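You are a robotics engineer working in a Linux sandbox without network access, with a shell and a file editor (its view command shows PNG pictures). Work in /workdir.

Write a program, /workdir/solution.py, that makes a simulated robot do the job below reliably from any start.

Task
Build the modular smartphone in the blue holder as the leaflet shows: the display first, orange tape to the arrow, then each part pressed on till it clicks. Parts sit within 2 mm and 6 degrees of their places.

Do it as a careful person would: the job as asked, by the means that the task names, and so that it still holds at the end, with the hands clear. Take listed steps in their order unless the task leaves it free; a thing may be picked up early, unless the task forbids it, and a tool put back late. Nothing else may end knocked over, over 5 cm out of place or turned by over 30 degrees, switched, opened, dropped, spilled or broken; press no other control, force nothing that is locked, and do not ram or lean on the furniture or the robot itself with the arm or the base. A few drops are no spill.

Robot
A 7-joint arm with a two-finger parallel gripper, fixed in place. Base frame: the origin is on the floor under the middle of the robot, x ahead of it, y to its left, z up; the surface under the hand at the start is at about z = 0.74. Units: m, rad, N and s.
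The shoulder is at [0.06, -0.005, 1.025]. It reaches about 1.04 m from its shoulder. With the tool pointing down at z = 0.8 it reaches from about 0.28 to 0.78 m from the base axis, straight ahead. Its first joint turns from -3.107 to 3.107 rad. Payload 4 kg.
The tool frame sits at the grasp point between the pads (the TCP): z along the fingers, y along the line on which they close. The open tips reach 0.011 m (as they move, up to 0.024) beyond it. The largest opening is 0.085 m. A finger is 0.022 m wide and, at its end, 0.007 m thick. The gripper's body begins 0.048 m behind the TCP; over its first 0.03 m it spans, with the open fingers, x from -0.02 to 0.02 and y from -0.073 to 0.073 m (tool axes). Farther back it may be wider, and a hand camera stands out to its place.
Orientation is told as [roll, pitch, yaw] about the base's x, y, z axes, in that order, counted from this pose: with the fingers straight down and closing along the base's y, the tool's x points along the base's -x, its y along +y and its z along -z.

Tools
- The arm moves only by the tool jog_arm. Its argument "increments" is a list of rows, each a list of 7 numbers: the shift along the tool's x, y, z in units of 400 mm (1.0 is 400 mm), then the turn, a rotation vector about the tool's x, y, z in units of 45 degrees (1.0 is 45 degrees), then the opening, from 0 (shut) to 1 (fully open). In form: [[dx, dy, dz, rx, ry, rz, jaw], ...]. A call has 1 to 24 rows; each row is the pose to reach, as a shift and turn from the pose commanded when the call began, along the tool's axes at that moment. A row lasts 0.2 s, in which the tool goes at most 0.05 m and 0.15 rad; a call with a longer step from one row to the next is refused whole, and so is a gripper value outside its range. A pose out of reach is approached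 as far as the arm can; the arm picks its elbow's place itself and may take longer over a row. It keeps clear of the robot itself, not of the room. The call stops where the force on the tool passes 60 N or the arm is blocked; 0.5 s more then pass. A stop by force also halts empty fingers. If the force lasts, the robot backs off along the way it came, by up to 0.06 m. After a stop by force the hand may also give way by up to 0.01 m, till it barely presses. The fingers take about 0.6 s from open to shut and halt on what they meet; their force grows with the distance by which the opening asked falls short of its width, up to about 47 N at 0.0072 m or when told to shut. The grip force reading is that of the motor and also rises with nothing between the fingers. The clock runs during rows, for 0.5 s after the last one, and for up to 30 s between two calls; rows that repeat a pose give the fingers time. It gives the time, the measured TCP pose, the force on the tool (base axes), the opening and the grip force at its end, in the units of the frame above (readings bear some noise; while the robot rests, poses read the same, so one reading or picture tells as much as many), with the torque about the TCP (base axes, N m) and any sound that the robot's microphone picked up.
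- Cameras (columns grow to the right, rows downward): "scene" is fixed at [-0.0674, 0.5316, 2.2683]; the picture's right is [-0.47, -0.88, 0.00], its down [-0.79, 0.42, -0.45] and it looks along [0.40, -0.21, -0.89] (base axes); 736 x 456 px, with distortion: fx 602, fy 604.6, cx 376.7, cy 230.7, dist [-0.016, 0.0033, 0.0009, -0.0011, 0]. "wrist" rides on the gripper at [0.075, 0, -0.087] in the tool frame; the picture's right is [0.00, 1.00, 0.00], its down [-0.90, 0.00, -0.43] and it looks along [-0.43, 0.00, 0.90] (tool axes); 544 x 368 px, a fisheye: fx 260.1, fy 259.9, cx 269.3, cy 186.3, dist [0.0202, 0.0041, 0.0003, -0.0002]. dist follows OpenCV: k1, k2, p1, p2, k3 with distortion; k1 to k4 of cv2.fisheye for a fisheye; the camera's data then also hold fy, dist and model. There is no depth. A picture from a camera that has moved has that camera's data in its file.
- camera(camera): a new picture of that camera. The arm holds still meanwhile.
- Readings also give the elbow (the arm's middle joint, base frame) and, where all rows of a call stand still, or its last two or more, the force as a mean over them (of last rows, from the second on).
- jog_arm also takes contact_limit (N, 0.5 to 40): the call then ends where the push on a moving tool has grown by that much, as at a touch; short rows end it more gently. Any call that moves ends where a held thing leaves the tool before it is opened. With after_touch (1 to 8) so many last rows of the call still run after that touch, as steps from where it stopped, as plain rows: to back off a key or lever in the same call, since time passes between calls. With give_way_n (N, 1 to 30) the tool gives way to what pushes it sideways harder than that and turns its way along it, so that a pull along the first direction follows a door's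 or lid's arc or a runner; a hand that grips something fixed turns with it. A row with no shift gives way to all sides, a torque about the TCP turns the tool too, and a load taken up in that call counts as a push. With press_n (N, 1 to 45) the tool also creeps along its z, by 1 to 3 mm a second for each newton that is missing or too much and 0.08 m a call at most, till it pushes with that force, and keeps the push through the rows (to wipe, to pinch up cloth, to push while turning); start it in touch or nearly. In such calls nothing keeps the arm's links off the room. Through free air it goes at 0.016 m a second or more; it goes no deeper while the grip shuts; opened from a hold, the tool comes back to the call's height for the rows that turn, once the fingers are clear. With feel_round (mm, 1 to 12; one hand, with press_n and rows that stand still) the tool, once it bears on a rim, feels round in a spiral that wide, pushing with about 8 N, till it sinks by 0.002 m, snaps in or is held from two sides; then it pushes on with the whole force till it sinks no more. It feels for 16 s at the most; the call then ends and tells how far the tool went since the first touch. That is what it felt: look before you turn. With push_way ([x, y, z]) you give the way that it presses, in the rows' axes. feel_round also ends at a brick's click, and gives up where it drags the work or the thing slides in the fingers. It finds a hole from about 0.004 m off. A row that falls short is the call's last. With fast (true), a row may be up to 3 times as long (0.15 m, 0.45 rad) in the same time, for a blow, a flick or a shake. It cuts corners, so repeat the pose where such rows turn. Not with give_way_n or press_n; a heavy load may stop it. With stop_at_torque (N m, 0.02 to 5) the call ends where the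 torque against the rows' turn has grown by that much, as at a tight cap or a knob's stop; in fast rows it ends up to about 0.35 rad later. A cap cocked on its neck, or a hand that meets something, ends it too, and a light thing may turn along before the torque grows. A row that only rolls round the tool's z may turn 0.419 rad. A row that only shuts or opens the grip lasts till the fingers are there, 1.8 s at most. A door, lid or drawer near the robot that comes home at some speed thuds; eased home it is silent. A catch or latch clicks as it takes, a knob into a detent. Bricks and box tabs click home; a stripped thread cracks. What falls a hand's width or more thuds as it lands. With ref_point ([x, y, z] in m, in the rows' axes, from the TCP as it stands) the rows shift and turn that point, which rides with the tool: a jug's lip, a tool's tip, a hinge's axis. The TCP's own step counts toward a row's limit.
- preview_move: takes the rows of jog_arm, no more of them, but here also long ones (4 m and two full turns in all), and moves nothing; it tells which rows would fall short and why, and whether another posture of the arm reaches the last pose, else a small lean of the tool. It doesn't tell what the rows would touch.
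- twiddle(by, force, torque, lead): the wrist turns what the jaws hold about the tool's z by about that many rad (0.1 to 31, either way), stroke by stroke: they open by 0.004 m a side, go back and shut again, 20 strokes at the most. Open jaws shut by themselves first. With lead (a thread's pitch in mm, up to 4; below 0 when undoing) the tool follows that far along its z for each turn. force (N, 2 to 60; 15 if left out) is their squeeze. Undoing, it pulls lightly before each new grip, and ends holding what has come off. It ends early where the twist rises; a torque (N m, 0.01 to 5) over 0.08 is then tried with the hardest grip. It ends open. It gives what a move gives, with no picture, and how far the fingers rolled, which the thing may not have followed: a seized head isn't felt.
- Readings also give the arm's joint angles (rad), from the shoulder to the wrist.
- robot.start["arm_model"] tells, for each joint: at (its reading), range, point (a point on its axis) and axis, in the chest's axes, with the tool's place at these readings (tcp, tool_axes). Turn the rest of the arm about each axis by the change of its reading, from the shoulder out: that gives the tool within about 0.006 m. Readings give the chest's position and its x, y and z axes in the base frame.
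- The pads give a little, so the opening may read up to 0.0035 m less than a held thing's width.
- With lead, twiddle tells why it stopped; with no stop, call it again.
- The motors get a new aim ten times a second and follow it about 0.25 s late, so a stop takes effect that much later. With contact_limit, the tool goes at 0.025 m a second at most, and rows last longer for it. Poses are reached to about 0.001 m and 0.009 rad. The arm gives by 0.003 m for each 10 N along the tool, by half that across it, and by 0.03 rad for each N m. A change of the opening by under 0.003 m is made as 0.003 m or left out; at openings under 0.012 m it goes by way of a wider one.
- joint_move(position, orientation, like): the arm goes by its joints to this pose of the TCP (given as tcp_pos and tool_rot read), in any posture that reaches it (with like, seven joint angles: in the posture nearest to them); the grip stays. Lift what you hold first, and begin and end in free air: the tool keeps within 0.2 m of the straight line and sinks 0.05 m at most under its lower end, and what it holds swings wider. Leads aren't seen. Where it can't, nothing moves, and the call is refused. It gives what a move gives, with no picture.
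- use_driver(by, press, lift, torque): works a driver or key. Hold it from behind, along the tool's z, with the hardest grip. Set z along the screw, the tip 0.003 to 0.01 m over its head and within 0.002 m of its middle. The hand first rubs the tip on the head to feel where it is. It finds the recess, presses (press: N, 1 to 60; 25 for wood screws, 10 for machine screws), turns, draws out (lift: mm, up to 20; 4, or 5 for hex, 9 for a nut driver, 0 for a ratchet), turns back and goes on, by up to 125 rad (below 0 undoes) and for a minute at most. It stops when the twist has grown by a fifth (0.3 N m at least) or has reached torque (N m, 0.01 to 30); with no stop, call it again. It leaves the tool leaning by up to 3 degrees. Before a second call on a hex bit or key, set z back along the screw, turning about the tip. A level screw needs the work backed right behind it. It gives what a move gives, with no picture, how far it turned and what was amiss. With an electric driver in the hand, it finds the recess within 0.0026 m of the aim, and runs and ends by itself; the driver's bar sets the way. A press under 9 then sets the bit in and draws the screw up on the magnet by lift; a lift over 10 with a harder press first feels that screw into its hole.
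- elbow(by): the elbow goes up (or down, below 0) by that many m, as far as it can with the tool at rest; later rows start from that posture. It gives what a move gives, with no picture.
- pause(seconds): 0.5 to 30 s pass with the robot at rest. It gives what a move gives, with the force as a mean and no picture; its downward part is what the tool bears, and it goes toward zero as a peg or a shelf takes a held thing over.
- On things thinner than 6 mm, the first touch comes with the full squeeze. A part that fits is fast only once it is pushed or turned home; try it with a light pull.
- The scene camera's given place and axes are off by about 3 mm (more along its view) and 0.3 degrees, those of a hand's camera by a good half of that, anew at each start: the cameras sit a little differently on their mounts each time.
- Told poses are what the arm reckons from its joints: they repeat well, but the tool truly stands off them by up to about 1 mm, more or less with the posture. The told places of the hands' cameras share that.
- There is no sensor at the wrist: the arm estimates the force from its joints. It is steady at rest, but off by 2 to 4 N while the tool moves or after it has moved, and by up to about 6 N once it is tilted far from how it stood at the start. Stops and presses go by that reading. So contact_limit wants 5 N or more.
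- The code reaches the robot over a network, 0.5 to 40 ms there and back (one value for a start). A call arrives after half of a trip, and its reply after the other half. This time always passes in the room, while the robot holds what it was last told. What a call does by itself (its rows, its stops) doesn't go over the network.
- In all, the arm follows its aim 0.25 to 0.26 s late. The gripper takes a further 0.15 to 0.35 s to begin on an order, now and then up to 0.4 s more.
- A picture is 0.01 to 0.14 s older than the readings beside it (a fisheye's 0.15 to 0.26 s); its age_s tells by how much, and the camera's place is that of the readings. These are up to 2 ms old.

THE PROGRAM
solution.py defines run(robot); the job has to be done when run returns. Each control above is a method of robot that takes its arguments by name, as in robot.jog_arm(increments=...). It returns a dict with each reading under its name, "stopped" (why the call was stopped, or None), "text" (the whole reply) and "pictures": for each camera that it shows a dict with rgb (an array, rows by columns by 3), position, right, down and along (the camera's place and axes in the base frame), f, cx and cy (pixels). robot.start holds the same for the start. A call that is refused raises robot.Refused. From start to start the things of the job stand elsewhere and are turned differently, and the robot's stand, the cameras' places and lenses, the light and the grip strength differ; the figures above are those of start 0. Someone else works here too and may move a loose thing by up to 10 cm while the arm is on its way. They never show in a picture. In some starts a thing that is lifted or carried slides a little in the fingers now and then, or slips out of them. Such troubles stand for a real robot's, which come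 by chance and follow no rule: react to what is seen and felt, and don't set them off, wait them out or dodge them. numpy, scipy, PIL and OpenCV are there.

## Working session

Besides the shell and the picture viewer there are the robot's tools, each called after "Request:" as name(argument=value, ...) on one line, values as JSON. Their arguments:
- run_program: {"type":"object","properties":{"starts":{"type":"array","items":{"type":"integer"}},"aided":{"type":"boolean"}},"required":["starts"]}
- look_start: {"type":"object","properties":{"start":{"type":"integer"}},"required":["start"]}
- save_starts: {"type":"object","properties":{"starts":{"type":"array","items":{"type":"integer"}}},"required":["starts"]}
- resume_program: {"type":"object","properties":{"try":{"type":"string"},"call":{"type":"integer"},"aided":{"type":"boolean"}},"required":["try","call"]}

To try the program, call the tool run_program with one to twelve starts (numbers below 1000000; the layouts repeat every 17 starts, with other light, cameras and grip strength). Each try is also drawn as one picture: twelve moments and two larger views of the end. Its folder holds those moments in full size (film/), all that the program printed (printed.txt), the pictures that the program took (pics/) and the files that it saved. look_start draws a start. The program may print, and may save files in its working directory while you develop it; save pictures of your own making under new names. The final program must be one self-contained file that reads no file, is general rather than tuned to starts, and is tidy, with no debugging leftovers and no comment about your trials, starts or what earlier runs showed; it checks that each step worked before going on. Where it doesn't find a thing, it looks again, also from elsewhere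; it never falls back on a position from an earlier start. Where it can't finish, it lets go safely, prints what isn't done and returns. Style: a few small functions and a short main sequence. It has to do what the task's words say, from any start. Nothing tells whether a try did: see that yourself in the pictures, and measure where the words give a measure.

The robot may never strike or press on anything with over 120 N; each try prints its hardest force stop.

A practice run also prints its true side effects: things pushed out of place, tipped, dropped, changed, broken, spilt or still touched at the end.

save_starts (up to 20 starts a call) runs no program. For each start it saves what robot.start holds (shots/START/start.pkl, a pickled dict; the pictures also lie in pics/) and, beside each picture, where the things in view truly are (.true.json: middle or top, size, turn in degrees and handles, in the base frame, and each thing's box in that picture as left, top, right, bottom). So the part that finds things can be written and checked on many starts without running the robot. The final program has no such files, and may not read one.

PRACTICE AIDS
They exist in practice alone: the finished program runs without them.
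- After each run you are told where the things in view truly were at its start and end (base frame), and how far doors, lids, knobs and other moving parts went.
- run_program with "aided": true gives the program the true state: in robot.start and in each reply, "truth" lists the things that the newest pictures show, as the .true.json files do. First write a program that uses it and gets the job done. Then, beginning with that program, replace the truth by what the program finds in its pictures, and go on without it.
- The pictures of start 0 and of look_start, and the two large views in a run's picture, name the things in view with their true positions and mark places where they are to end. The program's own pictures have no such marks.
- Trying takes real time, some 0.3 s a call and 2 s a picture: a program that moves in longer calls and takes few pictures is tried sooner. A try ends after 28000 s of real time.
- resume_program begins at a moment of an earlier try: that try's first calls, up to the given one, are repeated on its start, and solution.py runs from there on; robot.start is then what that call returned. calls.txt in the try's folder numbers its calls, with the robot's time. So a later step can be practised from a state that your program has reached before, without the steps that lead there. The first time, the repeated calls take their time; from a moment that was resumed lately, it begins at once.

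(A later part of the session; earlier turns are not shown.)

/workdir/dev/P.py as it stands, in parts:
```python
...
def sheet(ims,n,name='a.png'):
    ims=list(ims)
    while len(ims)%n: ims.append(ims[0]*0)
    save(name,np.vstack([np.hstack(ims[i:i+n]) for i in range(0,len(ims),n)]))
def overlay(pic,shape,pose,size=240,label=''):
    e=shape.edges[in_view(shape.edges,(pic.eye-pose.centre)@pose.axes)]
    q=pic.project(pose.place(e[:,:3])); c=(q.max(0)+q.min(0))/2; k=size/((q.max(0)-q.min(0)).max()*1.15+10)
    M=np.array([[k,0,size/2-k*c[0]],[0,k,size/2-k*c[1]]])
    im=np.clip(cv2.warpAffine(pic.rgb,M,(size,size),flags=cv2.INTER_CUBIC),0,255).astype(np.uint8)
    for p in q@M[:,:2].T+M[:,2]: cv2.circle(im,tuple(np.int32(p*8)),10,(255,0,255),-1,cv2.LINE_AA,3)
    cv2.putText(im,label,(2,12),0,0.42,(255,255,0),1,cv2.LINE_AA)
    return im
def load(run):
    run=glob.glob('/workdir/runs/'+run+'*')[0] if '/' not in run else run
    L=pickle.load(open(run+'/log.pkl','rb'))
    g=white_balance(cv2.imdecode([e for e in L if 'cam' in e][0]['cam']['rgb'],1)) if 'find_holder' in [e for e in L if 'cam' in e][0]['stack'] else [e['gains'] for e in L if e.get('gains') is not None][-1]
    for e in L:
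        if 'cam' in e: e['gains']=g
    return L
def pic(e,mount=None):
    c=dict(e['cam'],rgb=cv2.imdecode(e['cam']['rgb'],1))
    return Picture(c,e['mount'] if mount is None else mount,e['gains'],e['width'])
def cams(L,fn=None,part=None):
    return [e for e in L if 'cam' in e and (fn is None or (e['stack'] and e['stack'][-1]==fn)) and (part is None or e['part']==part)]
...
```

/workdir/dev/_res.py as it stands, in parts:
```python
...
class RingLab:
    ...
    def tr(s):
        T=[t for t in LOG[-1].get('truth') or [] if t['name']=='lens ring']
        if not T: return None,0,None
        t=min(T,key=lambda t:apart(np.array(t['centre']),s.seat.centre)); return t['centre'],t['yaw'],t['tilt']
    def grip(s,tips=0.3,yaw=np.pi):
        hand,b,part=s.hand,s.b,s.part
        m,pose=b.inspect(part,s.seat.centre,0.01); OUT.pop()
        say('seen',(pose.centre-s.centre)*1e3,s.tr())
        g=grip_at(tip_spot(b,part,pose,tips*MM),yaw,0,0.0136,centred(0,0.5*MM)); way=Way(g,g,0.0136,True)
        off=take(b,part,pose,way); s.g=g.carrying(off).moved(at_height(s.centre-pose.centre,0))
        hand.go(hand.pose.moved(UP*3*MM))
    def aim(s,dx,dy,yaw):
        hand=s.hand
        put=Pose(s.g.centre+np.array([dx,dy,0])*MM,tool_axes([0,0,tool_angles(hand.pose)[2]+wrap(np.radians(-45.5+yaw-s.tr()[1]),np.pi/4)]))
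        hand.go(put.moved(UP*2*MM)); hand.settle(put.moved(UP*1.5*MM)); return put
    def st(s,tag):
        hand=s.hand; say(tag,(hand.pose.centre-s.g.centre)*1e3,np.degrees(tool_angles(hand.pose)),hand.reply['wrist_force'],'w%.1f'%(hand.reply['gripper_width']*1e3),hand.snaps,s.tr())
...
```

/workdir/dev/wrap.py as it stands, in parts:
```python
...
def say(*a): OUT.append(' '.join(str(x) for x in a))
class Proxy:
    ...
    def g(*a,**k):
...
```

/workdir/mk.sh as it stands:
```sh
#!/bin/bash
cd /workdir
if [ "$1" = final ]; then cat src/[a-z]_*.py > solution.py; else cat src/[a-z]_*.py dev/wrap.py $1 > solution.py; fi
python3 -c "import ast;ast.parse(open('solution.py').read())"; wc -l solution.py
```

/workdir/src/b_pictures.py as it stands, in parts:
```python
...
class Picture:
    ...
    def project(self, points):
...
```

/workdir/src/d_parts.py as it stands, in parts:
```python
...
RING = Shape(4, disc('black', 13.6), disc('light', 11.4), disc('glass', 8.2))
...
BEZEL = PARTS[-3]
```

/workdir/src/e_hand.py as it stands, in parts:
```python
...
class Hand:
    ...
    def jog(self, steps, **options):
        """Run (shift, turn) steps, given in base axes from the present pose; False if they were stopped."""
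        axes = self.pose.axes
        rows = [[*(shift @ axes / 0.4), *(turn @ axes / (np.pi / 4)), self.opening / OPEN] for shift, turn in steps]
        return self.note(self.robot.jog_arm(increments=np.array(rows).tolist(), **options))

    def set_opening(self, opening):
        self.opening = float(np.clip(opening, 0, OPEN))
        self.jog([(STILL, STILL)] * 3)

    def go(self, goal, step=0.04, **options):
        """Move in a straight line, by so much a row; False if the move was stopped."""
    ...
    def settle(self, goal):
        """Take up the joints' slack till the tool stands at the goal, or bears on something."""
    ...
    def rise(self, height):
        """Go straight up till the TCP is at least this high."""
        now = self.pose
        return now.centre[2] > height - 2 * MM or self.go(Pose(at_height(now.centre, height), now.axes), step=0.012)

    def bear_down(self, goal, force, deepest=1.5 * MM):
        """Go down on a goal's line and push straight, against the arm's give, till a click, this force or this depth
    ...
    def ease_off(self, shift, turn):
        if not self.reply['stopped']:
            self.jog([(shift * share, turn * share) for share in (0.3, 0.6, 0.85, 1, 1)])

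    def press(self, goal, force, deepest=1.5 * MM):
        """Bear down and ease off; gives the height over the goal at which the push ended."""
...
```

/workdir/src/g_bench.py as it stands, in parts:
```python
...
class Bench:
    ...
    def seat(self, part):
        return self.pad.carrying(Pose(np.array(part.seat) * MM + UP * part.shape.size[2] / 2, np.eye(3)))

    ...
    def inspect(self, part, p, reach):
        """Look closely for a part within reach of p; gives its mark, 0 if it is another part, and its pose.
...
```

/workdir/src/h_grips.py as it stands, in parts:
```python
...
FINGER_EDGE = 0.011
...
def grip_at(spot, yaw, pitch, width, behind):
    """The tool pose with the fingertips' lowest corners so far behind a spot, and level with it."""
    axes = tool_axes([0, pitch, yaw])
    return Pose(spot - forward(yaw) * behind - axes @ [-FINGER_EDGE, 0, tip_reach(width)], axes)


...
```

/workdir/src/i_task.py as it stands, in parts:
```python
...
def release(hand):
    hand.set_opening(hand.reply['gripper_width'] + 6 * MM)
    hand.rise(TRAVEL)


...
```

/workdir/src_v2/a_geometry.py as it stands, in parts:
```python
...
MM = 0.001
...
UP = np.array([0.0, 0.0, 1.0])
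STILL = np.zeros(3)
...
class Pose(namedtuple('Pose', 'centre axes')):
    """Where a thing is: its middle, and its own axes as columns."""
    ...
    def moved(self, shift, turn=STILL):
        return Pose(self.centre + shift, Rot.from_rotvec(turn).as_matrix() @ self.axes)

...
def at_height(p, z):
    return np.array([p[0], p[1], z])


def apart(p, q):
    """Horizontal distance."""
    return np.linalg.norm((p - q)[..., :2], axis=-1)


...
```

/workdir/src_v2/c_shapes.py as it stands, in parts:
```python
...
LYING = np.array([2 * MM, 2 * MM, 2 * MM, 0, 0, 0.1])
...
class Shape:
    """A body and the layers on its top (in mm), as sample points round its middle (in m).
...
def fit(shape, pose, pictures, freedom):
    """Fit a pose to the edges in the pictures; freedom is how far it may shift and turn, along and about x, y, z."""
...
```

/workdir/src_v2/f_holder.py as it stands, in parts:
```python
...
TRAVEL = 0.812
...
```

Request:
resume_program(try="038_start53", call=954, aided=true)

```text
start 53: the program ran to its end; ended at 1382 s after 181 calls; force stops 0; side effects: none; picture: runs/043_start53/film.png
truly, at the start (base frame, m): display module middle [0.557, 0.301, 0.753], turned -90.0 degrees; core frame middle [0.652, 0.3, 0.754], turned -90.0 degrees; speaker module middle [0.527, -0.106, 0.755], turned -90.0 degrees; charging port module middle [0.526, -0.158, 0.755], turned -90.0 degrees; vibration motor middle [0.526, -0.21, 0.755], turned -90.0 degrees; module bracket middle [0.701, -0.263, 0.754], turned -90.0 degrees; logic board middle [0.556, 0.187, 0.753], turned -90.0 degrees; processor shield middle [0.526, -0.262, 0.754], turned -90.0 degrees; sim holder middle [0.581, -0.158, 0.754], turned -90.0 degrees; wide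 camera middle [0.581, -0.21, 0.754], turned -90.0 degrees; zoom camera middle [0.581, -0.262, 0.754], turned -90.0 degrees; earpiece module middle [0.637, -0.106, 0.754], turned -90.0 degrees; slim battery middle [0.651, 0.186, 0.755], turned -90.0 degrees; charging coil middle [0.746, 0.186, 0.754], turned -90.0 degrees; teal back shell middle [0.747, 0.3, 0.755], turned -90.0 degrees; camera bezel middle [0.701, -0.185, 0.754], turned -90.0 degrees
truly, at the end (base frame, m): display module middle [0.685, 0.045, 0.757], turned -90.0 degrees; core frame middle [0.685, 0.045, 0.761], turned -90.0 degrees; teal back shell middle [0.685, 0.045, 0.766], turned -90.0 degrees; camera bezel middle [0.694, -0.01, 0.773], turned -90.0 degrees; lens ring middle [0.702, -0.01, 0.776], turned -38.0 degrees; module parts board middle [0.621, -0.184, 0.748], turned -90.0 degrees; phone leaflet middle [0.928, 0.101, 0.873], turned -91.0 degrees; housing parts board middle [0.651, 0.26, 0.749], turned -90.0 degrees; spares board middle [0.66, -0.425, 0.749], turned -90.0 degrees
calls 181 snaps 1 pops 0 last None real 234 cpu 20
```

```bash
cd /workdir && cat runs/043_start53/trace.txt | tr -s ' ' | grep -v "rival" | cut -c1-200 | head -90
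```

```text
seen [-0.3 -0.6 2. ] ([0.702, -0.011, 0.777], -62.0, 0)
load 0.008 8 [ 0.8 -0. -0.6] [ 0.3 0.1 179.9] [2.6, 0.5, 11.1] w7.6 0 ([0.702, -0.011, 0.777], -62.0, 0)
 tw [-0.2 0.3 -0.4] [ 0.2 -0.1 195.1] [2.5, -1.3, 8.2] w7.6 0 ([0.701, -0.011, 0.777], -57.0, 0)
 tw [-0.3 0.3 -0.4] [ 0.3 0.1 209.9] [2.3, -1.8, 9.5] w7.6 0 ([0.701, -0.011, 0.777], -44.0, 0)
 y [-0.3 0.3 -0.4] [ 0.3 -0.1 209.9] [2.2, -2.2, 7.8] w7.6 0 ([0.701, -0.011, 0.777], -44.0, 0)
 y [-0.4 0.4 -0.4] [ 0.4 -0.1 209.9] [2.8, -3.5, 7.6] w7.6 0 ([0.701, -0.011, 0.777], -45.0, 1)
 y [-0.4 0.5 -0.4] [ 0.4 -0.1 209.9] [2.7, -3.5, 7.6] w7.6 0 ([0.701, -0.01, 0.777], -45.0, 0)
 y [-0.4 0.7 -0.4] [ 0.4 -0.2 209.9] [1.9, -4.3, 7.9] w7.6 0 ([0.701, -0.01, 0.777], -45.0, 0)
ease [-2.2 1.8 -0.2] [ 0.2 -0.4 209.9] [2.0, -1.7, 2.6] w7.6 0 ([0.701, -0.01, 0.777], -43.0, 1)
seen [-0.6 -0. 1.8] ([0.701, -0.01, 0.777], -44.0, 0)
seen [-0.8 -0.1 1.6] ([0.701, -0.01, 0.777], -44.0, 0)
 take True e [ 0.1 -0.7 -0. ] w 13.7 F 36
 press F4 -> 0.0 | [-0.4 0.4 0.1]0 [-0.4 0.4 0. ]1 [-0.2 0.4 0. ]4 [-0.4 0.2 0.1]0
seen [-0.1 -0.6 1.6] ([0.702, -0.011, 0.777], -61.0, 0)
load 0.008 25 [ 0.7 -0.2 -0.8] [ 0. 0.2 179.9] [1.1, 1.2, 26.1] w8.7 0 ([0.703, -0.011, 0.777], -61.0, 1)
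 tw [ 0.8 0.2 -0.8] [ 0. 0.3 195.2] [0.2, -0.3, 24.8] w8.7 0 ([0.703, -0.01, 0.777], -60.0, 1)
 tw [ 0.5 0.4 -0.8] [ -0.1 0.6 209.9] [0.1, -1.6, 23.8] w8.7 0 ([0.703, -0.01, 0.777], -60.0, 1)
 y [ 0.6 0.4 -0.8] [ -0.1 0.5 210. ] [-1.0, -2.5, 25.5] w8.7 0 ([0.703, -0.01, 0.777], -60.0, 1)
 y [ 0. 1.7 -1.5] [ -0.1 0.3 210.1] [0.6, -1.2, 22.3] w8.4 0 ([0.703, -0.01, 0.777], -60.0, 2)
 y [ 0. 1.6 -1.1] [ -0.4 0.2 210.1] [1.5, -0.8, 25.2] w0.0 0 ([0.703, -0.01, 0.777], -60.0, 1)
 y [ 0. 1.6 -1.1] [ -0.4 0.3 210.1] [1.6, -1.2, 25.4] w0.0 0 ([0.703, -0.01, 0.777], -60.0, 1)
ease [-2.1 2.4 -0.7] [ -0.3 -0.1 210.1] [5.3, -2.5, 8.6] w0.0 0 ([0.702, -0.01, 0.777], -58.0, 1)
 #100 t=1295 stopped in row 2: the held thing left the tool; the commanded pose is now the measured one [696.4 -7.3 805.4] [1.5, -1.0, -0.5]
seen [-0.4 -0.2 1.6] ([0.702, -0.01, 0.777], -59.0, 0)
seen [-0.3 -0.2 1.5] ([0.702, -0.01, 0.777], -59.0, 0)
 take True e [ 0.3 -0.2 -0.2] w 13.7 F 36
 press F4 -> -0.3 | [0.3 -0. 0.1]0 [0.1 -0.4 -0.2]0 [0.2 -0.4 -0.3]4 [0.1 -0.4 -0.1]0
seen [ 0. -0.4 1.4] ([0.702, -0.011, 0.777], -62.0, 0)
load 0 25 [ 0.4 0. -0.9] [ -0.2 0.3 180.2] [2.0, -0.8, 25.9] w0.0 0 ([0.702, -0.01, 0.777], -61.0, 1)
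 tw [ 0.4 0. -1. ] [ -0.2 0.3 195. ] [3.7, -1.5, 25.5] w0.0 0 ([0.702, -0.011, 0.777], -47.0, 2)
 #174 t=1373 snap [702.3 -9.4 801.2] [2.3, -2.0, 24.1]
 tw [ 0.2 0.9 -2.1] [ -0.1 0.4 209.6] [2.3, -2.0, 24.1] w0.0 1 ([0.702, -0.01, 0.776], -35.0, 0)
 y [ 0.2 0.9 -2.1] [ -0.1 0.4 209.6] [2.0, -2.0, 25.5] w0.0 1 ([0.702, -0.01, 0.776], -35.0, 0)
 y [ 0.2 0.9 -2.2] [ -0.1 0.3 209.6] [0.9, -2.7, 25.9] w0.0 1 ([0.702, -0.01, 0.776], -35.0, 0)
 y [ 0.1 1. -2.1] [ -0. 0.4 209.6] [2.9, -3.3, 23.9] w0.0 1 ([0.702, -0.01, 0.776], -35.0, 0)
 y [ 0.2 1. -2.2] [ 0.1 0.3 209.6] [1.5, -4.2, 25.8] w0.0 1 ([0.702, -0.01, 0.776], -35.0, 0)
ease [-1.6 1.5 -1.5] [ -0.2 -0.1 209.7] [5.6, -1.6, 7.8] w0.0 1 ([0.702, -0.01, 0.776], -37.0, 0)
```

```bash
cd /workdir && cat dev/ringlib.py > dev/e20.py; cat >> dev/e20.py <<'E'
def _run(robot):
    r=RingLab(robot); hand,b=r.hand,r.b
    def see():
        m,pose=b.inspect(r.part,r.seat.centre,0.01); OUT.pop()
        bz=fit(Shape(4, BEZEL.shape.layers[0]),b.seat(BEZEL),b.close,LYING)
        r.centre=r.seat.centre+at_height(bz.centre-b.seat(BEZEL).centre,0)
        say('seen',(pose.centre-r.centre)*1e3,'bezel',(r.centre-r.seat.centre)*1e3,r.tr()); return pose
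    force=30
    for session in range(6):
        pose=see()
        if apart(pose.centre,r.centre)>1.0*MM or session==0 and FIRST:
            r.grip(); put=r.aim(*(FIRST if session==0 and FIRST else (0,0,15))); hand.press(put,4,deepest=MM); release(hand); pose=see()
        goal=grip_at(at_height(pose.centre,r.seat.centre[2]+3.2*MM),np.pi-0.4,0,0,FINGER_EDGE)
        hand.set_opening(0); hand.go(goal.moved(UP*0.006),step=0.01); hand.settle(goal.moved(UP*0.002))
        hand.bear_down(goal,4,deepest=3*MM); r.g=hand.pose.moved(at_height(r.centre-pose.centre,0)); r.st('touch')
        hand.jog([(STILL,STILL)]*3,press_n=force); r.st('load')
        for k in range(12):
            if hand.snaps: break
            sign=1 if k%6<3 else -1
            pull=0.7*at_height(r.g.centre-hand.pose.centre,0)
            s=np.arange(1,9)/8
            hand.jog([(pull*min(1,2*t)+1.0*MM*np.array([np.sin(2*np.pi*t),np.sin(4*np.pi*t)*0.8,0]),UP*np.radians(sign*18*t)) for t in s],press_n=force); r.st('  tw')
        hand.jog([(STILL,STILL)]*3,press_n=1); r.st('ease')
        hand.rise(TRAVEL)
        if hand.snaps: break
FIRST=(-0.5,0.5,20)
E
python dev/mkres.py 038_start53 954 dev/e20.py && ./mk.sh dev/_res.py
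```

```text
1372 solution.py
```

Request:
resume_program(try="038_start53", call=954, aided=true)

```text
start 53: the program ran to its end; ended at 1270 s after 69 calls; force stops 0; side effects: none; picture: runs/044_start53/film.png
truly, at the start (base frame, m): display module middle [0.557, 0.301, 0.753], turned -90.0 degrees; core frame middle [0.652, 0.3, 0.754], turned -90.0 degrees; speaker module middle [0.527, -0.106, 0.755], turned -90.0 degrees; charging port module middle [0.526, -0.158, 0.755], turned -90.0 degrees; vibration motor middle [0.526, -0.21, 0.755], turned -90.0 degrees; module bracket middle [0.701, -0.263, 0.754], turned -90.0 degrees; logic board middle [0.556, 0.187, 0.753], turned -90.0 degrees; processor shield middle [0.526, -0.262, 0.754], turned -90.0 degrees; sim holder middle [0.581, -0.158, 0.754], turned -90.0 degrees; wide camera middle [0.581, -0.21, 0.754], turned -90.0 degrees; zoom camera middle [0.581, -0.262, 0.754], turned -90.0 degrees; earpiece module middle [0.637, -0.106, 0.754], turned -90.0 degrees; slim battery middle [0.651, 0.186, 0.755], turned -90.0 degrees; charging coil middle [0.746, 0.186, 0.754], turned -90.0 degrees; teal back shell middle [0.747, 0.3, 0.755], turned -90.0 degrees; camera bezel middle [0.701, -0.185, 0.754], turned -90.0 degrees
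truly, at the end (base frame, m): display module middle [0.685, 0.045, 0.757], turned -90.0 degrees; core frame middle [0.685, 0.045, 0.761], turned -90.0 degrees; teal back shell middle [0.685, 0.045, 0.766], turned -90.0 degrees; camera bezel middle [0.694, -0.01, 0.773], turned -91.0 degrees; lens ring middle [0.702, -0.01, 0.776], turned -38.0 degrees; module parts board middle [0.621, -0.184, 0.748], turned -90.0 degrees; phone leaflet middle [0.928, 0.101, 0.873], turned -91.0 degrees; housing parts board middle [0.651, 0.26, 0.749], turned -90.0 degrees; spares board middle [0.66, -0.425, 0.749], turned -90.0 degrees
calls 69 snaps 1 pops 0 last None real 121 cpu 8
```

```bash
cd /workdir && cat runs/044_start53/trace.txt | tr -s ' ' | grep -v "rival" | cut -c1-200 | head -90
```

```text
seen [-0.2 -0.2 2. ] bezel [-0.2 0. 0. ] ([0.702, -0.011, 0.777], -62.0, 0)
seen [-0.4 -0.1 1.6] ([0.702, -0.011, 0.777], -62.0, 0)
 take True e [ 0. -0.2 -0.5] w 13.1 F 37
 press F4 -> -0.2 | [0.4 0.1 0. ]1 [0.5 0.1 -0.2]3 [0.4 0.1 -0.2]5 [0.1 -0. 0. ]1
seen [-0. -0.4 1.6] bezel [-0.3 0.6 0. ] ([0.702, -0.01, 0.777], -70.0, 0)
touch [-0. -0.4 0. ] [ -0.1 0. 157.2] [0.7, 0.6, 5.8] w0.0 0 ([0.702, -0.01, 0.777], -70.0, 0)
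load [ 0.4 -0.5 -0.7] [ -0.2 0.2 157.3] [-7.2, 0.4, 26.7] w0.0 0 ([0.702, -0.01, 0.777], -70.0, 1)
 tw [ 2.3 0.5 -0.7] [ -0.6 0.5 174.7] [-5.3, 0.7, 30.5] w0.0 0 ([0.703, -0.01, 0.777], -64.0, 1)
 tw [ 2.4 1.9 -0.4] [ -0.2 0.7 193. ] [-0.9, 1.3, 29.2] w0.0 0 ([0.703, -0.01, 0.777], -58.0, 1)
 tw [ 1.5 2.2 -0.6] [ -0.1 0.9 210.7] [0.4, 2.2, 31.5] w0.0 0 ([0.703, -0.01, 0.777], -47.0, 1)
 tw [ 1.9 -0.4 -0.6] [ 0.1 1.1 193.4] [0.2, 1.8, 31.5] w0.0 0 ([0.703, -0.011, 0.777], -51.0, 1)
 tw [ 1.6 -2.3 -0.5] [ -0.1 1.1 175.2] [3.9, 0.3, 29.9] w0.0 0 ([0.702, -0.011, 0.777], -58.0, 1)
 tw [ 0.4 -3.6 -0.7] [ 0.2 1.4 157.2] [2.7, -2.4, 31.5] w0.0 0 ([0.702, -0.011, 0.777], -61.0, 0)
 tw [ 0.5 -1.4 -0.7] [ 0.1 1.6 174.5] [5.6, -3.2, 29.2] w0.0 0 ([0.702, -0.011, 0.777], -56.0, 0)
 tw [-0.2 0.3 -0.8] [ 0.1 1.4 192.9] [3.4, -3.3, 28.2] w0.0 0 ([0.702, -0.01, 0.777], -54.0, 3)
 #66 t=1267 snap [701.9 -8.9 801. ] [0.6, -1.7, 30.3]
 tw [-0.5 0.7 -2. ] [ 0.1 1.5 210.9] [0.6, -1.7, 30.3] w0.0 1 ([0.702, -0.01, 0.776], -36.0, 0)
ease [-5. 1.3 -1.1] [ -0.4 0.8 211. ] [6.5, -0.5, 6.7] w0.0 1 ([0.702, -0.01, 0.776], -38.0, 1)
```

```bash
cd /workdir && cat dev/ringlib.py > dev/e21.py; cat >> dev/e21.py <<'E'
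def _run(robot):
    r=RingLab(robot); hand,b=r.hand,r.b
    def see():
        m,pose=b.inspect(r.part,r.seat.centre,0.01); OUT.pop()
        bz=fit(Shape(4, BEZEL.shape.layers[0]),b.seat(BEZEL),b.close,LYING)
        r.centre=r.seat.centre+at_height(bz.centre-b.seat(BEZEL).centre,0)
        say('seen',(pose.centre-r.centre)*1e3,'bezel',(r.centre-r.seat.centre)*1e3,r.tr()); return pose
    force=30
    for session in range(4):
        pose=see()
        if apart(pose.centre,r.centre)>1.3*MM or session==0 and FIRST:
            r.grip(); put=r.aim(*(FIRST if session==0 and FIRST else (0,0,15))); hand.press(put,4,deepest=MM); release(hand); pose=see()
        r.g=goal=grip_at(at_height(r.centre,r.seat.centre[2]+3.2*MM),np.pi-0.6,0,0,FINGER_EDGE)
        hand.set_opening(0); hand.go(goal.moved(UP*0.006),step=0.01); hand.settle(goal.moved(UP*0.002))
        back=hand.bear_down(goal,force,deepest=3*MM); r.st('load')
        for k in range(12):
            if hand.snaps: break
            sign=1 if k%12<6 else -1
            pull=0.5*at_height(r.g.centre-hand.pose.centre,0)
            steps=[]
            for i in range(1,13):
                a=2*np.pi*(i-1)/8+k; amp=WOB*(i<11)*(0.6 if i==1 else 1)
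                R=Rot.from_rotvec(amp*np.array([np.cos(a),np.sin(a),0]))*Rot.from_rotvec(UP*np.radians(sign*12*min(i/10,1)))
                steps.append((pull*min(1,i/4),R.as_rotvec()))
            hand.jog(steps); r.st('  tw')
        hand.ease_off(*back); r.st('ease')
        hand.rise(TRAVEL)
        if hand.snaps: break
FIRST=(0.6,-0.7,20); WOB=0.055
E
python dev/mkres.py 038_start53 954 dev/e21.py && ./mk.sh dev/_res.py
```

```text
1375 solution.py
```

Request:
resume_program(try="038_start53", call=954, aided=true)

```text
start 53: the program ran to its end; ended at 1273 s after 73 calls; force stops 0; side effects: none; picture: runs/045_start53/film.png
truly, at the start (base frame, m): display module middle [0.557, 0.301, 0.753], turned -90.0 degrees; core frame middle [0.652, 0.3, 0.754], turned -90.0 degrees; speaker module middle [0.527, -0.106, 0.755], turned -90.0 degrees; charging port module middle [0.526, -0.158, 0.755], turned -90.0 degrees; vibration motor middle [0.526, -0.21, 0.755], turned -90.0 degrees; module bracket middle [0.701, -0.263, 0.754], turned -90.0 degrees; logic board middle [0.556, 0.187, 0.753], turned -90.0 degrees; processor shield middle [0.526, -0.262, 0.754], turned -90.0 degrees; sim holder middle [0.581, -0.158, 0.754], turned -90.0 degrees; wide camera middle [0.581, -0.21, 0.754], turned -90.0 degrees; zoom camera middle [0.581, -0.262, 0.754], turned -90.0 degrees; earpiece module middle [0.637, -0.106, 0.754], turned -90.0 degrees; slim battery middle [0.651, 0.186, 0.755], turned -90.0 degrees; charging coil middle [0.746, 0.186, 0.754], turned -90.0 degrees; teal back shell middle [0.747, 0.3, 0.755], turned -90.0 degrees; camera bezel middle [0.701, -0.185, 0.754], turned -90.0 degrees
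truly, at the end (base frame, m): display module middle [0.685, 0.045, 0.757], turned -90.0 degrees; core frame middle [0.685, 0.045, 0.761], turned -90.0 degrees; teal back shell middle [0.685, 0.045, 0.766], turned -90.0 degrees; camera bezel middle [0.694, -0.01, 0.773], turned -90.0 degrees; lens ring middle [0.702, -0.01, 0.776], turned -38.0 degrees; module parts board middle [0.621, -0.184, 0.748], turned -90.0 degrees; phone leaflet middle [0.928, 0.101, 0.873], turned -91.0 degrees; housing parts board middle [0.651, 0.26, 0.749], turned -90.0 degrees; spares board middle [0.66, -0.425, 0.749], turned -90.0 degrees
calls 73 snaps 1 pops 0 last None real 99 cpu 9
```

```bash
cd /workdir && cat runs/045_start53/trace.txt | tr -s ' ' | grep -v "rival" | cut -c1-200 | head -90
```

```text
seen [-0.3 -0.2 1.9] bezel [-0.1 0. 0. ] ([0.702, -0.011, 0.777], -62.0, 0)
seen [-0.3 -0.1 1.5] ([0.702, -0.011, 0.777], -62.0, 0)
 take True e [ 0.1 -0.2 -0.1] w 13.7 F 37
 press F4 -> -0.3 | [0.2 0.2 -0.2]1 [0.2 0.2 -0.3]4 [0.1 0.2 -0.3]4 [-0. 0.1 -0.1]0
seen [ 0.2 -0.4 1.9] bezel [ 0.1 -0.1 0. ] ([0.702, -0.011, 0.777], -74.0, 0)
load [ 0.3 0.2 -1.1] [ -0.1 0. 145.5] [1.2, -1.4, 32.0] w0.0 0 ([0.703, -0.01, 0.777], -74.0, 1)
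 tw [ 0.6 0.8 -1. ] [ -0.1 0. 157.4] [0.5, -0.7, 32.8] w0.0 0 ([0.703, -0.01, 0.777], -67.0, 1)
 tw [ 0.7 1.1 -1. ] [ -0.3 -0.2 169.4] [0.7, -0.3, 32.7] w0.0 0 ([0.703, -0.01, 0.777], -59.0, 1)
 tw [ 0.4 1.4 -1. ] [ -0.3 0. 181.3] [1.1, -0.9, 33.1] w0.0 0 ([0.703, -0.01, 0.777], -52.0, 1)
 tw [-0.1 2.1 -1. ] [ -0.2 0. 193.5] [1.5, 1.0, 33.1] w0.0 0 ([0.702, -0.01, 0.777], -45.0, 2)
 #71 t=1271 snap [701.6 -8.3 800.9] [1.4, 2.6, 32.1]
 tw [-0.7 2.1 -2.4] [ -0.3 0. 205.7] [1.4, 2.6, 32.1] w0.0 1 ([0.702, -0.01, 0.776], -36.0, 1)
ease [-0.1 -2.7 -1.3] [ -0.3 -0.6 205.4] [1.6, -1.4, 0.2] w0.0 1 ([0.702, -0.01, 0.776], -38.0, 0)
```

```bash
cd /workdir && sed -n '/== first lens/,$p' runs/038_start50/trace.txt | tr -s ' ' | grep -v rival | cut -c1-190 | sed -n '52,96p'
```

```text
 plan [602, 139, 800]@[0, 188] -> [601, 139, 798]@[0, 180] w14 
 take True e [0. 0.4 0.4] w 13.7 F 38
 carry True w 13.7 F 38
 press F5 -> 1.7 | [0.2 -0.2 1.9]1 [0.4 -0.2 1.7]4 [0.3 -0.2 1.7]5 [0.3 -0.2 1.9]1
 inspect #1274 at [601. 139. 776.] -> 0.45 [602. 139.6 777.4] y-24.4 t0 err [-1. -0.4 0.4] y-66.4 (tilt 0)
 inspect #1283 at [602. 140. 777.] -> 0.45 [602.2 139.7 777.7] y-73.4 t0 err [-0.8 -0.3 0.7] y64.6 (tilt 0)
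 correct_aim [0. 0.3 0. ] ring [1. 0.7 2. ] true [-138.0]
 press F6 -> 0.9 | [0.7 -0.2 1. ]2 [0.6 -0.2 0.9]4 [0.6 -0.2 0.9]6 [0.6 -0.2 1.2]0
 press F50 -> 0.3 | [0.5 0.4 0.3]47 [0.3 0.3 0.3]48 [0.4 0.4 0.3]52 [0.6 0.1 0.9]3
 plan [602, 140, 800]@[0, 188] -> [601, 139, 798]@[0, 180] w14 
 take True e [-0.4 0.7 0.1] w 13.7 F 59
 carry True w 13.7 F 58
 press F5 -> 1.7 | [0.1 0.6 1.7]3 [0.1 0.5 1.7]5 [-0.1 0.4 1.7]7 [0. 0.1 1.9]1
 inspect #1345 at [601. 139. 776.] -> 0.44 [601.1 139.3 777.7] y0.1 t0 err [-0.9 -0.7 0.7] y-30.9 (tilt 0)
 inspect #1354 at [601. 139. 778.] -> 0.44 [601.2 139.3 777.8] y96.1 t0 err [-0.8 -0.7 0.8] y65.1 (tilt 0)
 correct_aim [0.2 0.3 0. ] ring [-0.1 0.3 2. ] true [-149.0]
 press F6 -> 0.9 | [0.5 -0.1 1.1]4 [0.8 -0.1 1. ]5 [0.9 -0.1 0.9]8 [0.9 0. 1.1]3
 press F50 -> 0.1 | [0.6 0. 0.1]51 [0.6 0. 0.1]52 [0.7 0.1 0.1]55 [0.6 -0.1 1.2]3
 plan [601, 139, 800]@[0, 188] -> [601, 139, 798]@[0, 180] w14 
 take True e [-0.2 0.1 -0.1] w 13.7 F 43
 carry True w 13.7 F 44
 press F5 -> 1.5 | [0.2 0.1 1.7]2 [0.2 0.6 1.5]4 [0.1 0.6 1.5]7 [-0.2 0.5 1.7]1
 inspect #1424 at [601. 139. 776.] -> 0.45 [601. 139.6 777.4] y-66.1 t0 err [-1. -0.4 0.4] y88.9 (tilt 0)
 inspect #1433 at [601. 140. 777.] -> 0.34 [605.6 141.3 771.7] y151.5 t129 err [ 3.6 1.3 -5.3] y-53.5 (tilt 0)
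 inspect #1442 at [534. -31. 745.] -> 0.00 
 inspect #1451 at [538. -83. 745.] -> 0.00 
 inspect #1460 at [568. 123. 751.] -> 0.30 [584. 106.9 741.9] y46.3 t90 err [-18. -33.1 -35.1] y21.3 (tilt 0)
 inspect #1469 at [593. -22. 745.] -> 0.00 
 inspect #1478 at [593. 26. 745.] -> 0.00 
 unwind #1508
 survey 
 inspect #1522 at [ 731. -129. 745.] -> 0.00 
 inspect #1532 at [602. 139. 777.] -> 0.49 [600.8 139.7 777.3] y42.3 t0 err [-1.2 -0.3 0.3] y17.3 (tilt 0)
 inspect #1542 at [ 663. -212. 745.] -> 0.00 
 inspect #1551 at [ 563. -212. 745.] -> 0.00 
 inspect #1560 at [586. 141. 777.] -> 0.46 [601. 139.7 777.8] y-13.8 t0 err [-1. -0.3 0.8] y-38.8 (tilt 0)
 inspect #1569 at [601. 140. 777.] -> 0.49 [601. 139.8 777.6] y-88.7 t0 err [-1. -0.2 0.6] y66.3 (tilt 0)
 correct_aim [0.5 0.3 0. ] ring [-0.3 0.8 1.9] true [-155.0]
 press F6 -> 0.8 | [0.6 0.1 1.1]5 [0.6 0.1 1.1]7 [0.4 0.1 0.8]9 [0.2 0. 1.2]1
 press F50 -> 0.1 | [0.7 0. 0.1]49 [0.8 0. 0.1]51 [0.8 0. 0.1]54 [0.9 0. 1.1]2
 plan [601, 140, 800]@[0, 188] -> [602, 139, 798]@[0, 180] w14 
 take True e [-0.4 0.2 -0. ] w 13.7 F 44
 carry True w 13.7 F 44
 press F5 -> 1.4 | [-0.2 -0.1 1.6]1 [0.1 -0. 1.4]4 [0.2 -0. 1.4]6 [0.2 0.1 1.5]3
 inspect #1640 at [602. 139. 776.] -> 0.41 [636.3 127.6 747.8] y-45.5 t90 err [ 33.3 -12.4 -29.2] y-63.5 (tilt 0)
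```

```bash
cd /workdir && cat src/c_shapes.py; cat dev/t41.py
```

```text
# ---------------------------------------------------------------- shapes, and finding them in pictures

Layer = namedtuple('Layer', 'colour length width radius u v bottom top', defaults=(0, 0, None, None))
UPRIGHT = [np.eye(3)]
LYING = np.array([2 * MM, 2 * MM, 2 * MM, 0, 0, 0.1])
LEANING = np.array([2 * MM, 2 * MM, 2 * MM, 0.15, 0.15, 0.1])


def disc(colour, across, u=0, v=0, **heights):
    return Layer(colour, across, across, across / 2, u, v, **heights)


def outside(layer, points):
    """Signed distance from a layer's outline."""
    excess = np.abs(points[:, :2] - [layer.u, layer.v]) - [layer.length / 2, layer.width / 2] + layer.radius
    return np.linalg.norm(np.maximum(excess, 0), axis=1) + np.minimum(excess.max(1), 0) - layer.radius


def outline(layer, count):
    """Points evenly spread round a layer, with their outward normals."""
    angles = (np.arange(201) + 0.5) * np.pi / 100
    circle = np.c_[np.cos(angles), np.sin(angles)]
    core = np.array([layer.length, layer.width]) / 2 - layer.radius
    dense = np.sign(circle) * core + layer.radius * circle
    way = np.r_[0, np.cumsum(np.linalg.norm(np.diff(dense, axis=0), axis=1))]
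    points = np.array([np.interp((np.arange(count) + 0.5) / count * way[-1], way, c) for c in dense.T]).T
    normals = points - points.clip(-core, core)
    normals /= np.linalg.norm(normals, axis=1, keepdims=True)
    return np.c_[points + [layer.u, layer.v], np.zeros(count)], np.c_[normals, np.zeros(count)]


class Shape:
    """A body and the layers on its top (in mm), as sample points round its middle (in m).

    A sample is a row: a point, the normal of a face that must be in view, the normal of one that must not,
    then a tangent (edges) or the number of its layer (spots).
    """

    def __init__(self, height, body, *layers):
        self.size = np.array([body.length, body.width, height]) * MM
        self.round = body.radius * 2 == body.length
        self.middle = UP * height / 2
        self.pitch = np.clip(self.size[:2].min() / 6, 2 * MM, 6 * MM)
        body = body._replace(bottom=body.bottom or 0, top=body.top or height)
        self.layers = [body] + [layer._replace(top=layer.top or body.top) for layer in layers]
        self.colours = np.array([COLOUR_NAMES.index(layer.colour) for layer in self.layers])
        self.edges = np.vstack([self.rim(layer) for layer in self.layers] + [self.corners(body)])
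        self.spots, self.shares = self.faces()
        self.around = self.surround(body)

    def rows(self, points, *columns):
        return np.hstack([(points - self.middle) * MM] + [np.broadcast_to(c, (len(points), np.shape(c)[-1])) for c in columns])

    def rim(self, layer):
        """The edges round a layer's top and, if it is thick, round its underside."""
        points, normals = outline(layer, int(np.clip((layer.length + layer.width) * 0.8, 12, 72)))
        tangents, top = np.cross(UP, normals), points + UP * layer.top
        rows = [self.rows(top, UP, -UP, tangents)]
        if layer.bottom is not None:
            bottom = points + UP * layer.bottom
            rows += [self.rows(top, normals, UP, tangents),
                     self.rows(bottom, normals, -UP, tangents), self.rows(bottom, -UP, UP, tangents)]
        return np.vstack(rows)

    def corners(self, body):
        """The upright edges of a box, or those of a cylinder's silhouette."""
        step = np.pi / (16 if self.round else 4)
        angles, heights = grid(np.arange(step, 2 * np.pi, 2 * step), np.linspace(body.bottom, body.top, 7)[1::2]).T
        before, own, after = (about('z', angles + turn)[:, :, 0] for turn in (-step, 0, step))
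        core = np.array([body.length / 2 - body.radius, body.width / 2 - body.radius, 0])
        points = np.sign(own) * core + own * body.radius + np.outer(heights, UP)
        return np.vstack([self.rows(points, before, after if self.round else -before, UP), self.rows(points, after, before, UP)])

    def surround(self, body):
        """Points just outside the body's silhouette."""
        points, normals = outline(body, 32)
        rows = []
        for height, face in ((body.top, UP), (body.bottom, -UP)):
            beyond = points + UP * height + 1.8 * (normals + face)
            rows += [self.rows(beyond, face, normals, [0]), self.rows(beyond, normals, face, [0])]
        return np.vstack(rows)

    def faces(self):
        """Spots on the layers, the underside and the sides, and the share of the top that each layer takes."""
        body = self.layers[0]
        points = grid(np.linspace(-0.5, 0.5, 61) * body.length, np.linspace(-0.5, 0.5, 47) * body.width, [0])
        points = np.random.default_rng(0).permutation(points)
        gaps = np.array([outside(layer, points) for layer in self.layers])
        rows, shares = [], []
        for number, layer in enumerate(self.layers):
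            margin = np.minimum(-gaps[number], gaps[number + 1:].min(0, initial=99))
            shares.append(np.mean(margin > 0))
            own = points[margin > min(margin.max() * 0.5, 1.5)][:12 if number else 30]
            rows.append(self.rows(own + UP * layer.top, UP, -UP, [number]))
        sides, normals = outline(body, 40)
        rows += [self.rows(points[gaps[0] < -1.5][:30] + UP * body.bottom, -UP, UP, [0]),
                 self.rows(sides + UP * (body.bottom + body.top) / 2, normals, -normals, [0])]
        return np.vstack(rows), np.array(shares)

    @property
    def rests(self):
        """The ways in which it can lie on level ground: upright, upside down and, unless it is large, on a side."""
        sides = [about('x', np.pi / 2), about('y', np.pi / 2), about('x', -np.pi / 2), about('y', -np.pi / 2)]
        return [np.eye(3), about('x', np.pi)] + sides[:1 if self.round else 4 * (self.size[:2].min() < 0.02)]

    @property
    def leans(self):
        """The ways in which it can lean against something, half-way between two rests if it is small."""
        angles = [0.8, 2.35] if self.size[:2].min() < 0.02 else [0.2, np.pi - 0.2]
        return [about('x', angle) @ turn for angle in angles for turn in about('z', np.arange(1 if self.round else 4) * np.pi / 2)]

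    def half_height(self, axes):
        return np.abs(axes[2]) @ self.size / 2


def in_view(samples, eyes):
    """Which samples count from these eye points (in the shape's own axes)."""
    def facing(normals):
        return eyes @ normals.T > (samples[:, :3] * normals).sum(1)

    return facing(samples[:, 3:6]) & ~facing(samples[:, 6:9])


def likeness(shape, pictures, centres, axes):
    """From 0 to 1 for each pose (all with the same side up): its layers show their colours, with bare ground around."""
    spots = shape.spots[shape.spots[:, 3:6] @ axes[0, 2] > 0.6]
    layers = spots[:, 9].astype(int)
    numbers = np.unique(layers)
    scores = 0
    for picture in pictures:
        def shown(samples, colours):
            agree, clear = picture.shows(np.float32(samples[:, :3] @ axes.transpose(0, 2, 1) + centres[:, None]), colours)
            return agree * clear + 0.4 * ~clear

        agree = shown(spots, shape.colours[layers])
        agree = np.array([agree[:, layers == number].mean(1) for number in numbers])
        body, ground = shown(shape.around, np.array([shape.colours[0], GROUND])[:, None, None])
        due = in_view(shape.around, np.einsum('ni,nij->nj', picture.eye - centres, axes))
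        around = ((0.5 * (1 - body) + 0.5 * ground) * due).sum(1) / due.sum(1)
        scores += np.average(agree, 0, shape.shares[numbers]) * (0.35 + 0.65 * agree.mean(0)) * around
    return scores / len(pictures)


def search(shape, pictures, places, rests, freedom=LYING):
    """The likeliest poses of a shape that rests in one of these ways at one of these places, with their marks, best first."""
    pitch = shape.pitch
    seeds = []
    for rest in rests:
        centres = places + UP * shape.half_height(rest)
        probes = centres[:, None] + grid([-1, 0, 1], [-1, 0, 1], [0]) * pitch
        colours = np.unique(shape.colours[shape.colours < len(COLOURS)])[:, None, None]
        shown = [(agree.max(0) * clear).mean(1) for agree, clear in (picture.shows(probes, colours) for picture in pictures)]
        centres = centres[np.mean(shown, 0) > 0.3]
        yaws = [0] if shape.round and abs(rest[2, 2]) > 0.9 else np.arange(0, 2 * np.pi, 2 * pitch / shape.size.max())
        for turn in about('z', yaws) @ rest if len(centres) else []:
            scores = likeness(shape, pictures, centres, np.broadcast_to(turn, (len(centres), 3, 3)))
            seeds += [(scores[k], Pose(centres[k], turn)) for k in np.argsort(-scores)[:20 + 100 // len(yaws)] if scores[k] > 0.1]
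    kept = []
    for _, pose in sorted(seeds, key=lambda seed: -seed[0]):
        rivals = [other for other in kept if apart(other.centre, pose.centre) < 3.5 * pitch]
        if len(kept) < 6 + 4 * len(rests) and len(rivals) < 2 + 2 * len(rests) \
                and all(np.trace(other.axes.T @ pose.axes) < 2 for other in rivals):
            kept.append(pose)
    return ranked(shape, [climb(shape, pictures, pose) for pose in kept], pictures, freedom)


def ranked(shape, poses, pictures, freedom):
    """Fit and grade each of these poses; gives marks and poses, best first."""
    poses = [fit(shape, pose, pictures, freedom) for pose in poses]
    return sorted(((grade(shape, pose, pictures), pose) for pose in poses), key=lambda found: -found[0])


def polish(shape, pose, pictures, freedom):
    """Fit again from poses close by, and from its quarter turns, while that betters the mark; gives mark and pose."""
    mark = 0
    sizes = np.r_[[1.3 * MM] * 3, [3 * MM / shape.size.max()] * 3]
    for _ in range(4):
        steps = [k * step for step in np.diag(sizes)[freedom > 0] for k in (1, -1, 3, -3)[:2 if mark > 0.6 or not mark else 4]]
        poses = [Pose(pose.centre, pose.axes @ turn) for turn in about('z', np.arange(4) * np.pi / 2)]
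        poses += [pose.moved(step[:3], step[3:]) for step in steps]
        before, (mark, pose) = mark, ranked(shape, poses, pictures, freedom)[0]
        if mark < before + 0.01:
            break
    return mark, pose


def climb(shape, pictures, pose):
    """Shift a pose, also along the first picture's line of sight, and turn it on the level till it is likeliest."""
    ray = (pose.centre - pictures[0].eye) / (pose.centre - pictures[0].eye)[2]
    scan = grid([0], [0], sorted(np.arange(-14, 24, 2) * MM, key=abs), [0])
    nudges = grid([0, -1, 1], [0, -1, 1], [0], [0, -1, 1]) * shape.pitch
    for steps in [nudges * 0.5, scan, nudges * 0.4, nudges * 0.25, scan, nudges * 0.2, nudges * 0.1, nudges * 0.05]:
        centres = pose.centre + steps[:, :3] * [1, 1, 0] + steps[:, 2:3] * ray
        axes = about('z', steps[:, 3] * 2 / shape.size.max()) @ pose.axes
        above = centres[:, 2] - shape.half_height(pose.axes) > TABLE - 3 * MM
        best = (likeness(shape, pictures, centres, axes) * above - np.abs(steps[:, 2])).argmax()
        pose = Pose(centres[best], axes[best])
    return pose


def grade(shape, pose, pictures):
    """How well a pose explains the pictures' colours and edges, from 0 to 1."""
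    due = sum(in_view(shape.edges, (picture.eye - pose.centre) @ pose.axes).sum() for picture in pictures)
    on_edge = np.exp(-edge_misfit(shape, pose, pictures, 1.5)(pose) ** 2).sum() / due
    return likeness(shape, pictures, pose.centre[None], pose.axes[None])[0] ** 0.7 * on_edge


def edge_misfit(shape, pose, pictures, reach):
    """Find the shape's edges near a pose; gives a function that tells how far they are from any pose's (pixels)."""
    matches = []
    for picture in pictures:
        edges = shape.edges[in_view(shape.edges, (picture.eye - pose.centre) @ pose.axes)]
        pixels, across, found = picture.edges(pose.place(edges[:, :3]), edges[:, 9:] @ pose.axes.T, reach)
        matches.append((picture, edges[found, :3], pixels[found], across[found]))
    return lambda other: np.concatenate([((picture.project(other.place(points)) - pixels) * across).sum(1)
                                         for picture, points, pixels, across in matches])


def fit(shape, pose, pictures, freedom):
    """Fit a pose to the edges in the pictures; freedom is how far it may shift and turn, along and about x, y, z."""
    start, change = pose, np.zeros(6)

    def changed(x):
        return start.moved(*(x * freedom).reshape(2, 3))

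    for reach in (3, 2, 1.5, 1.5):
        misfit = edge_misfit(shape, changed(change), pictures, reach)
        errors = misfit(changed(change))
        slopes = np.array([misfit(changed(change + step)) - errors for step in np.eye(6) * 0.01]).T / 0.01
        step = np.zeros(6)
        for _ in range(6):
            weighted = slopes.T / (1 + ((errors + slopes @ step) / 0.4) ** 2)
            step = -np.linalg.solve(weighted @ slopes + 0.1 * np.eye(6), weighted @ errors + 0.1 * change)
        change += step
    return changed(change)


# offline re-run of logged inspect calls: t41.py 'glob' [filter regex]
from P import *
import re,os
from multiprocessing import Pool
def cases(pat,flt=''):
    out=[]
    for d in sorted(glob.glob('/workdir/runs/'+pat+'*')):
        if not os.path.exists(d+'/trace.txt'): continue
        part=None
        for l in open(d+'/trace.txt'):
            if l.startswith('=='): part=l[3:l.index('#')].strip()
            m=re.match(r'\s*inspect #(\d+) at \[(.*?)\]',l)
            if m and part and re.search(flt,d.split('/')[-1]+' '+part+' '+l): out.append((d,part,int(m[1]),np.array(m[2].split(),float)*MM,l.strip()))
    return out
LC={}
def setup(case):
    d,name,n,p,line=case
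    if d not in LC: LC.clear(); LC[d]=load(d)
    L=LC[d]; k=[q.name for q in PARTS].index(name)
    l=[l for l in open(d+'/trace.txt') if l.strip().startswith('calibrate')][-1]; v=[float(x) for x in re.findall(r'-?[\d.]+',l)[:4]]
    b=Bench.__new__(Bench); b.pad=Pose(np.array(v[:3])*MM,about('z',np.radians(v[3]))); b.fitted=k; b.emptied=[]
    E=[e for e in L if 'cam' in e and e['n']>n and 'inspect' in e['stack']][:3]
    close=[pic(e) for e in E][::-1]
    for q in close: q.holder=q.cover(b.pad.place(HOLDER_HULL))
    b.close=close; b.close_views=lambda *a:close
    T=[t for e in E for t in e.get('truth') or [] if t['name']==NAMES[k]]
    t=min(T,key=lambda t:apart(np.array(t['centre']),p)) if T else None
    return b,PARTS[k],p,t
def one(case):
    b,part,p,t=setup(case); t0=time.time()
    m,pose=b.inspect(part,p,0.02 if t is None or apart(np.array(t['centre']),p)<0.015 else 0.04)
    s='%s %s #%d %.1fs: %.2f'%(case[0][-11:],part.name[:9],case[2],time.time()-t0,m); bad=t is not None and apart(np.array(t['centre']),p)<0.04
    if pose and t:
        e=(pose.centre-t['centre'])*1e3; y=np.degrees(wrap(pose.yaw-np.radians(t['yaw']),np.pi if part.turnable else 2*np.pi))
        bad=np.abs(e).max()>2.4 or abs(np.degrees(pose.tilt)-t['tilt'])>8 or (t['tilt']<5 and not part.shape.round and abs(y)>3 and part.name!='speaker')
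        s+=' err %s y%.0f t%.0f/%d'%(e.round(1),y,np.degrees(pose.tilt),t['tilt'])
    elif pose: bad=m>0.4; s+=' ghost'
    return bad or (t is not None and pose is not None and m<0.5),s
if __name__=='__main__':
    C=cases(sys.argv[1],sys.argv[2] if len(sys.argv)>2 else '')
    R=Pool(2).map(one,C,chunksize=4)
    for bad,s in R:
        if bad or os.environ.get('V'): print('BAD' if bad else '   ',s)
    print(len(R),'cases',sum(r[0] for r in R),'bad')
```

```bash
cd /workdir && export OMP_NUM_THREADS=1; python - <<'E'
exec(open('/workdir/dev/P.py').read())
ims=[]
for run,n,c in (('038_start50',1433,[601,139.6,777.5]),('038_start50',1640,[602,139.6,777.5]),('038_start51',963,[701.2,138.4,777.4]),('038_start52',1675,[603.7,90.2,777.4])):
    L=load(run); C=[e for e in cams(L) if e['n']>n][:3]
    for e in C: ims.append(overlay(pic(e),RING,Pose(np.array(c)*MM,np.eye(3)),220))
    for e in C:
        p=pic(e); q=p.project(np.array([c])*MM)[0]; k=3.2
        ims.append(np.clip(cv2.warpAffine(p.rgb,np.array([[k,0,110-k*q[0]],[0,k,110-k*q[1]]]),(220,220),flags=cv2.INTER_CUBIC),0,255).astype(np.uint8))
sheet(ims,6)
E
```

```text
(no output)
```

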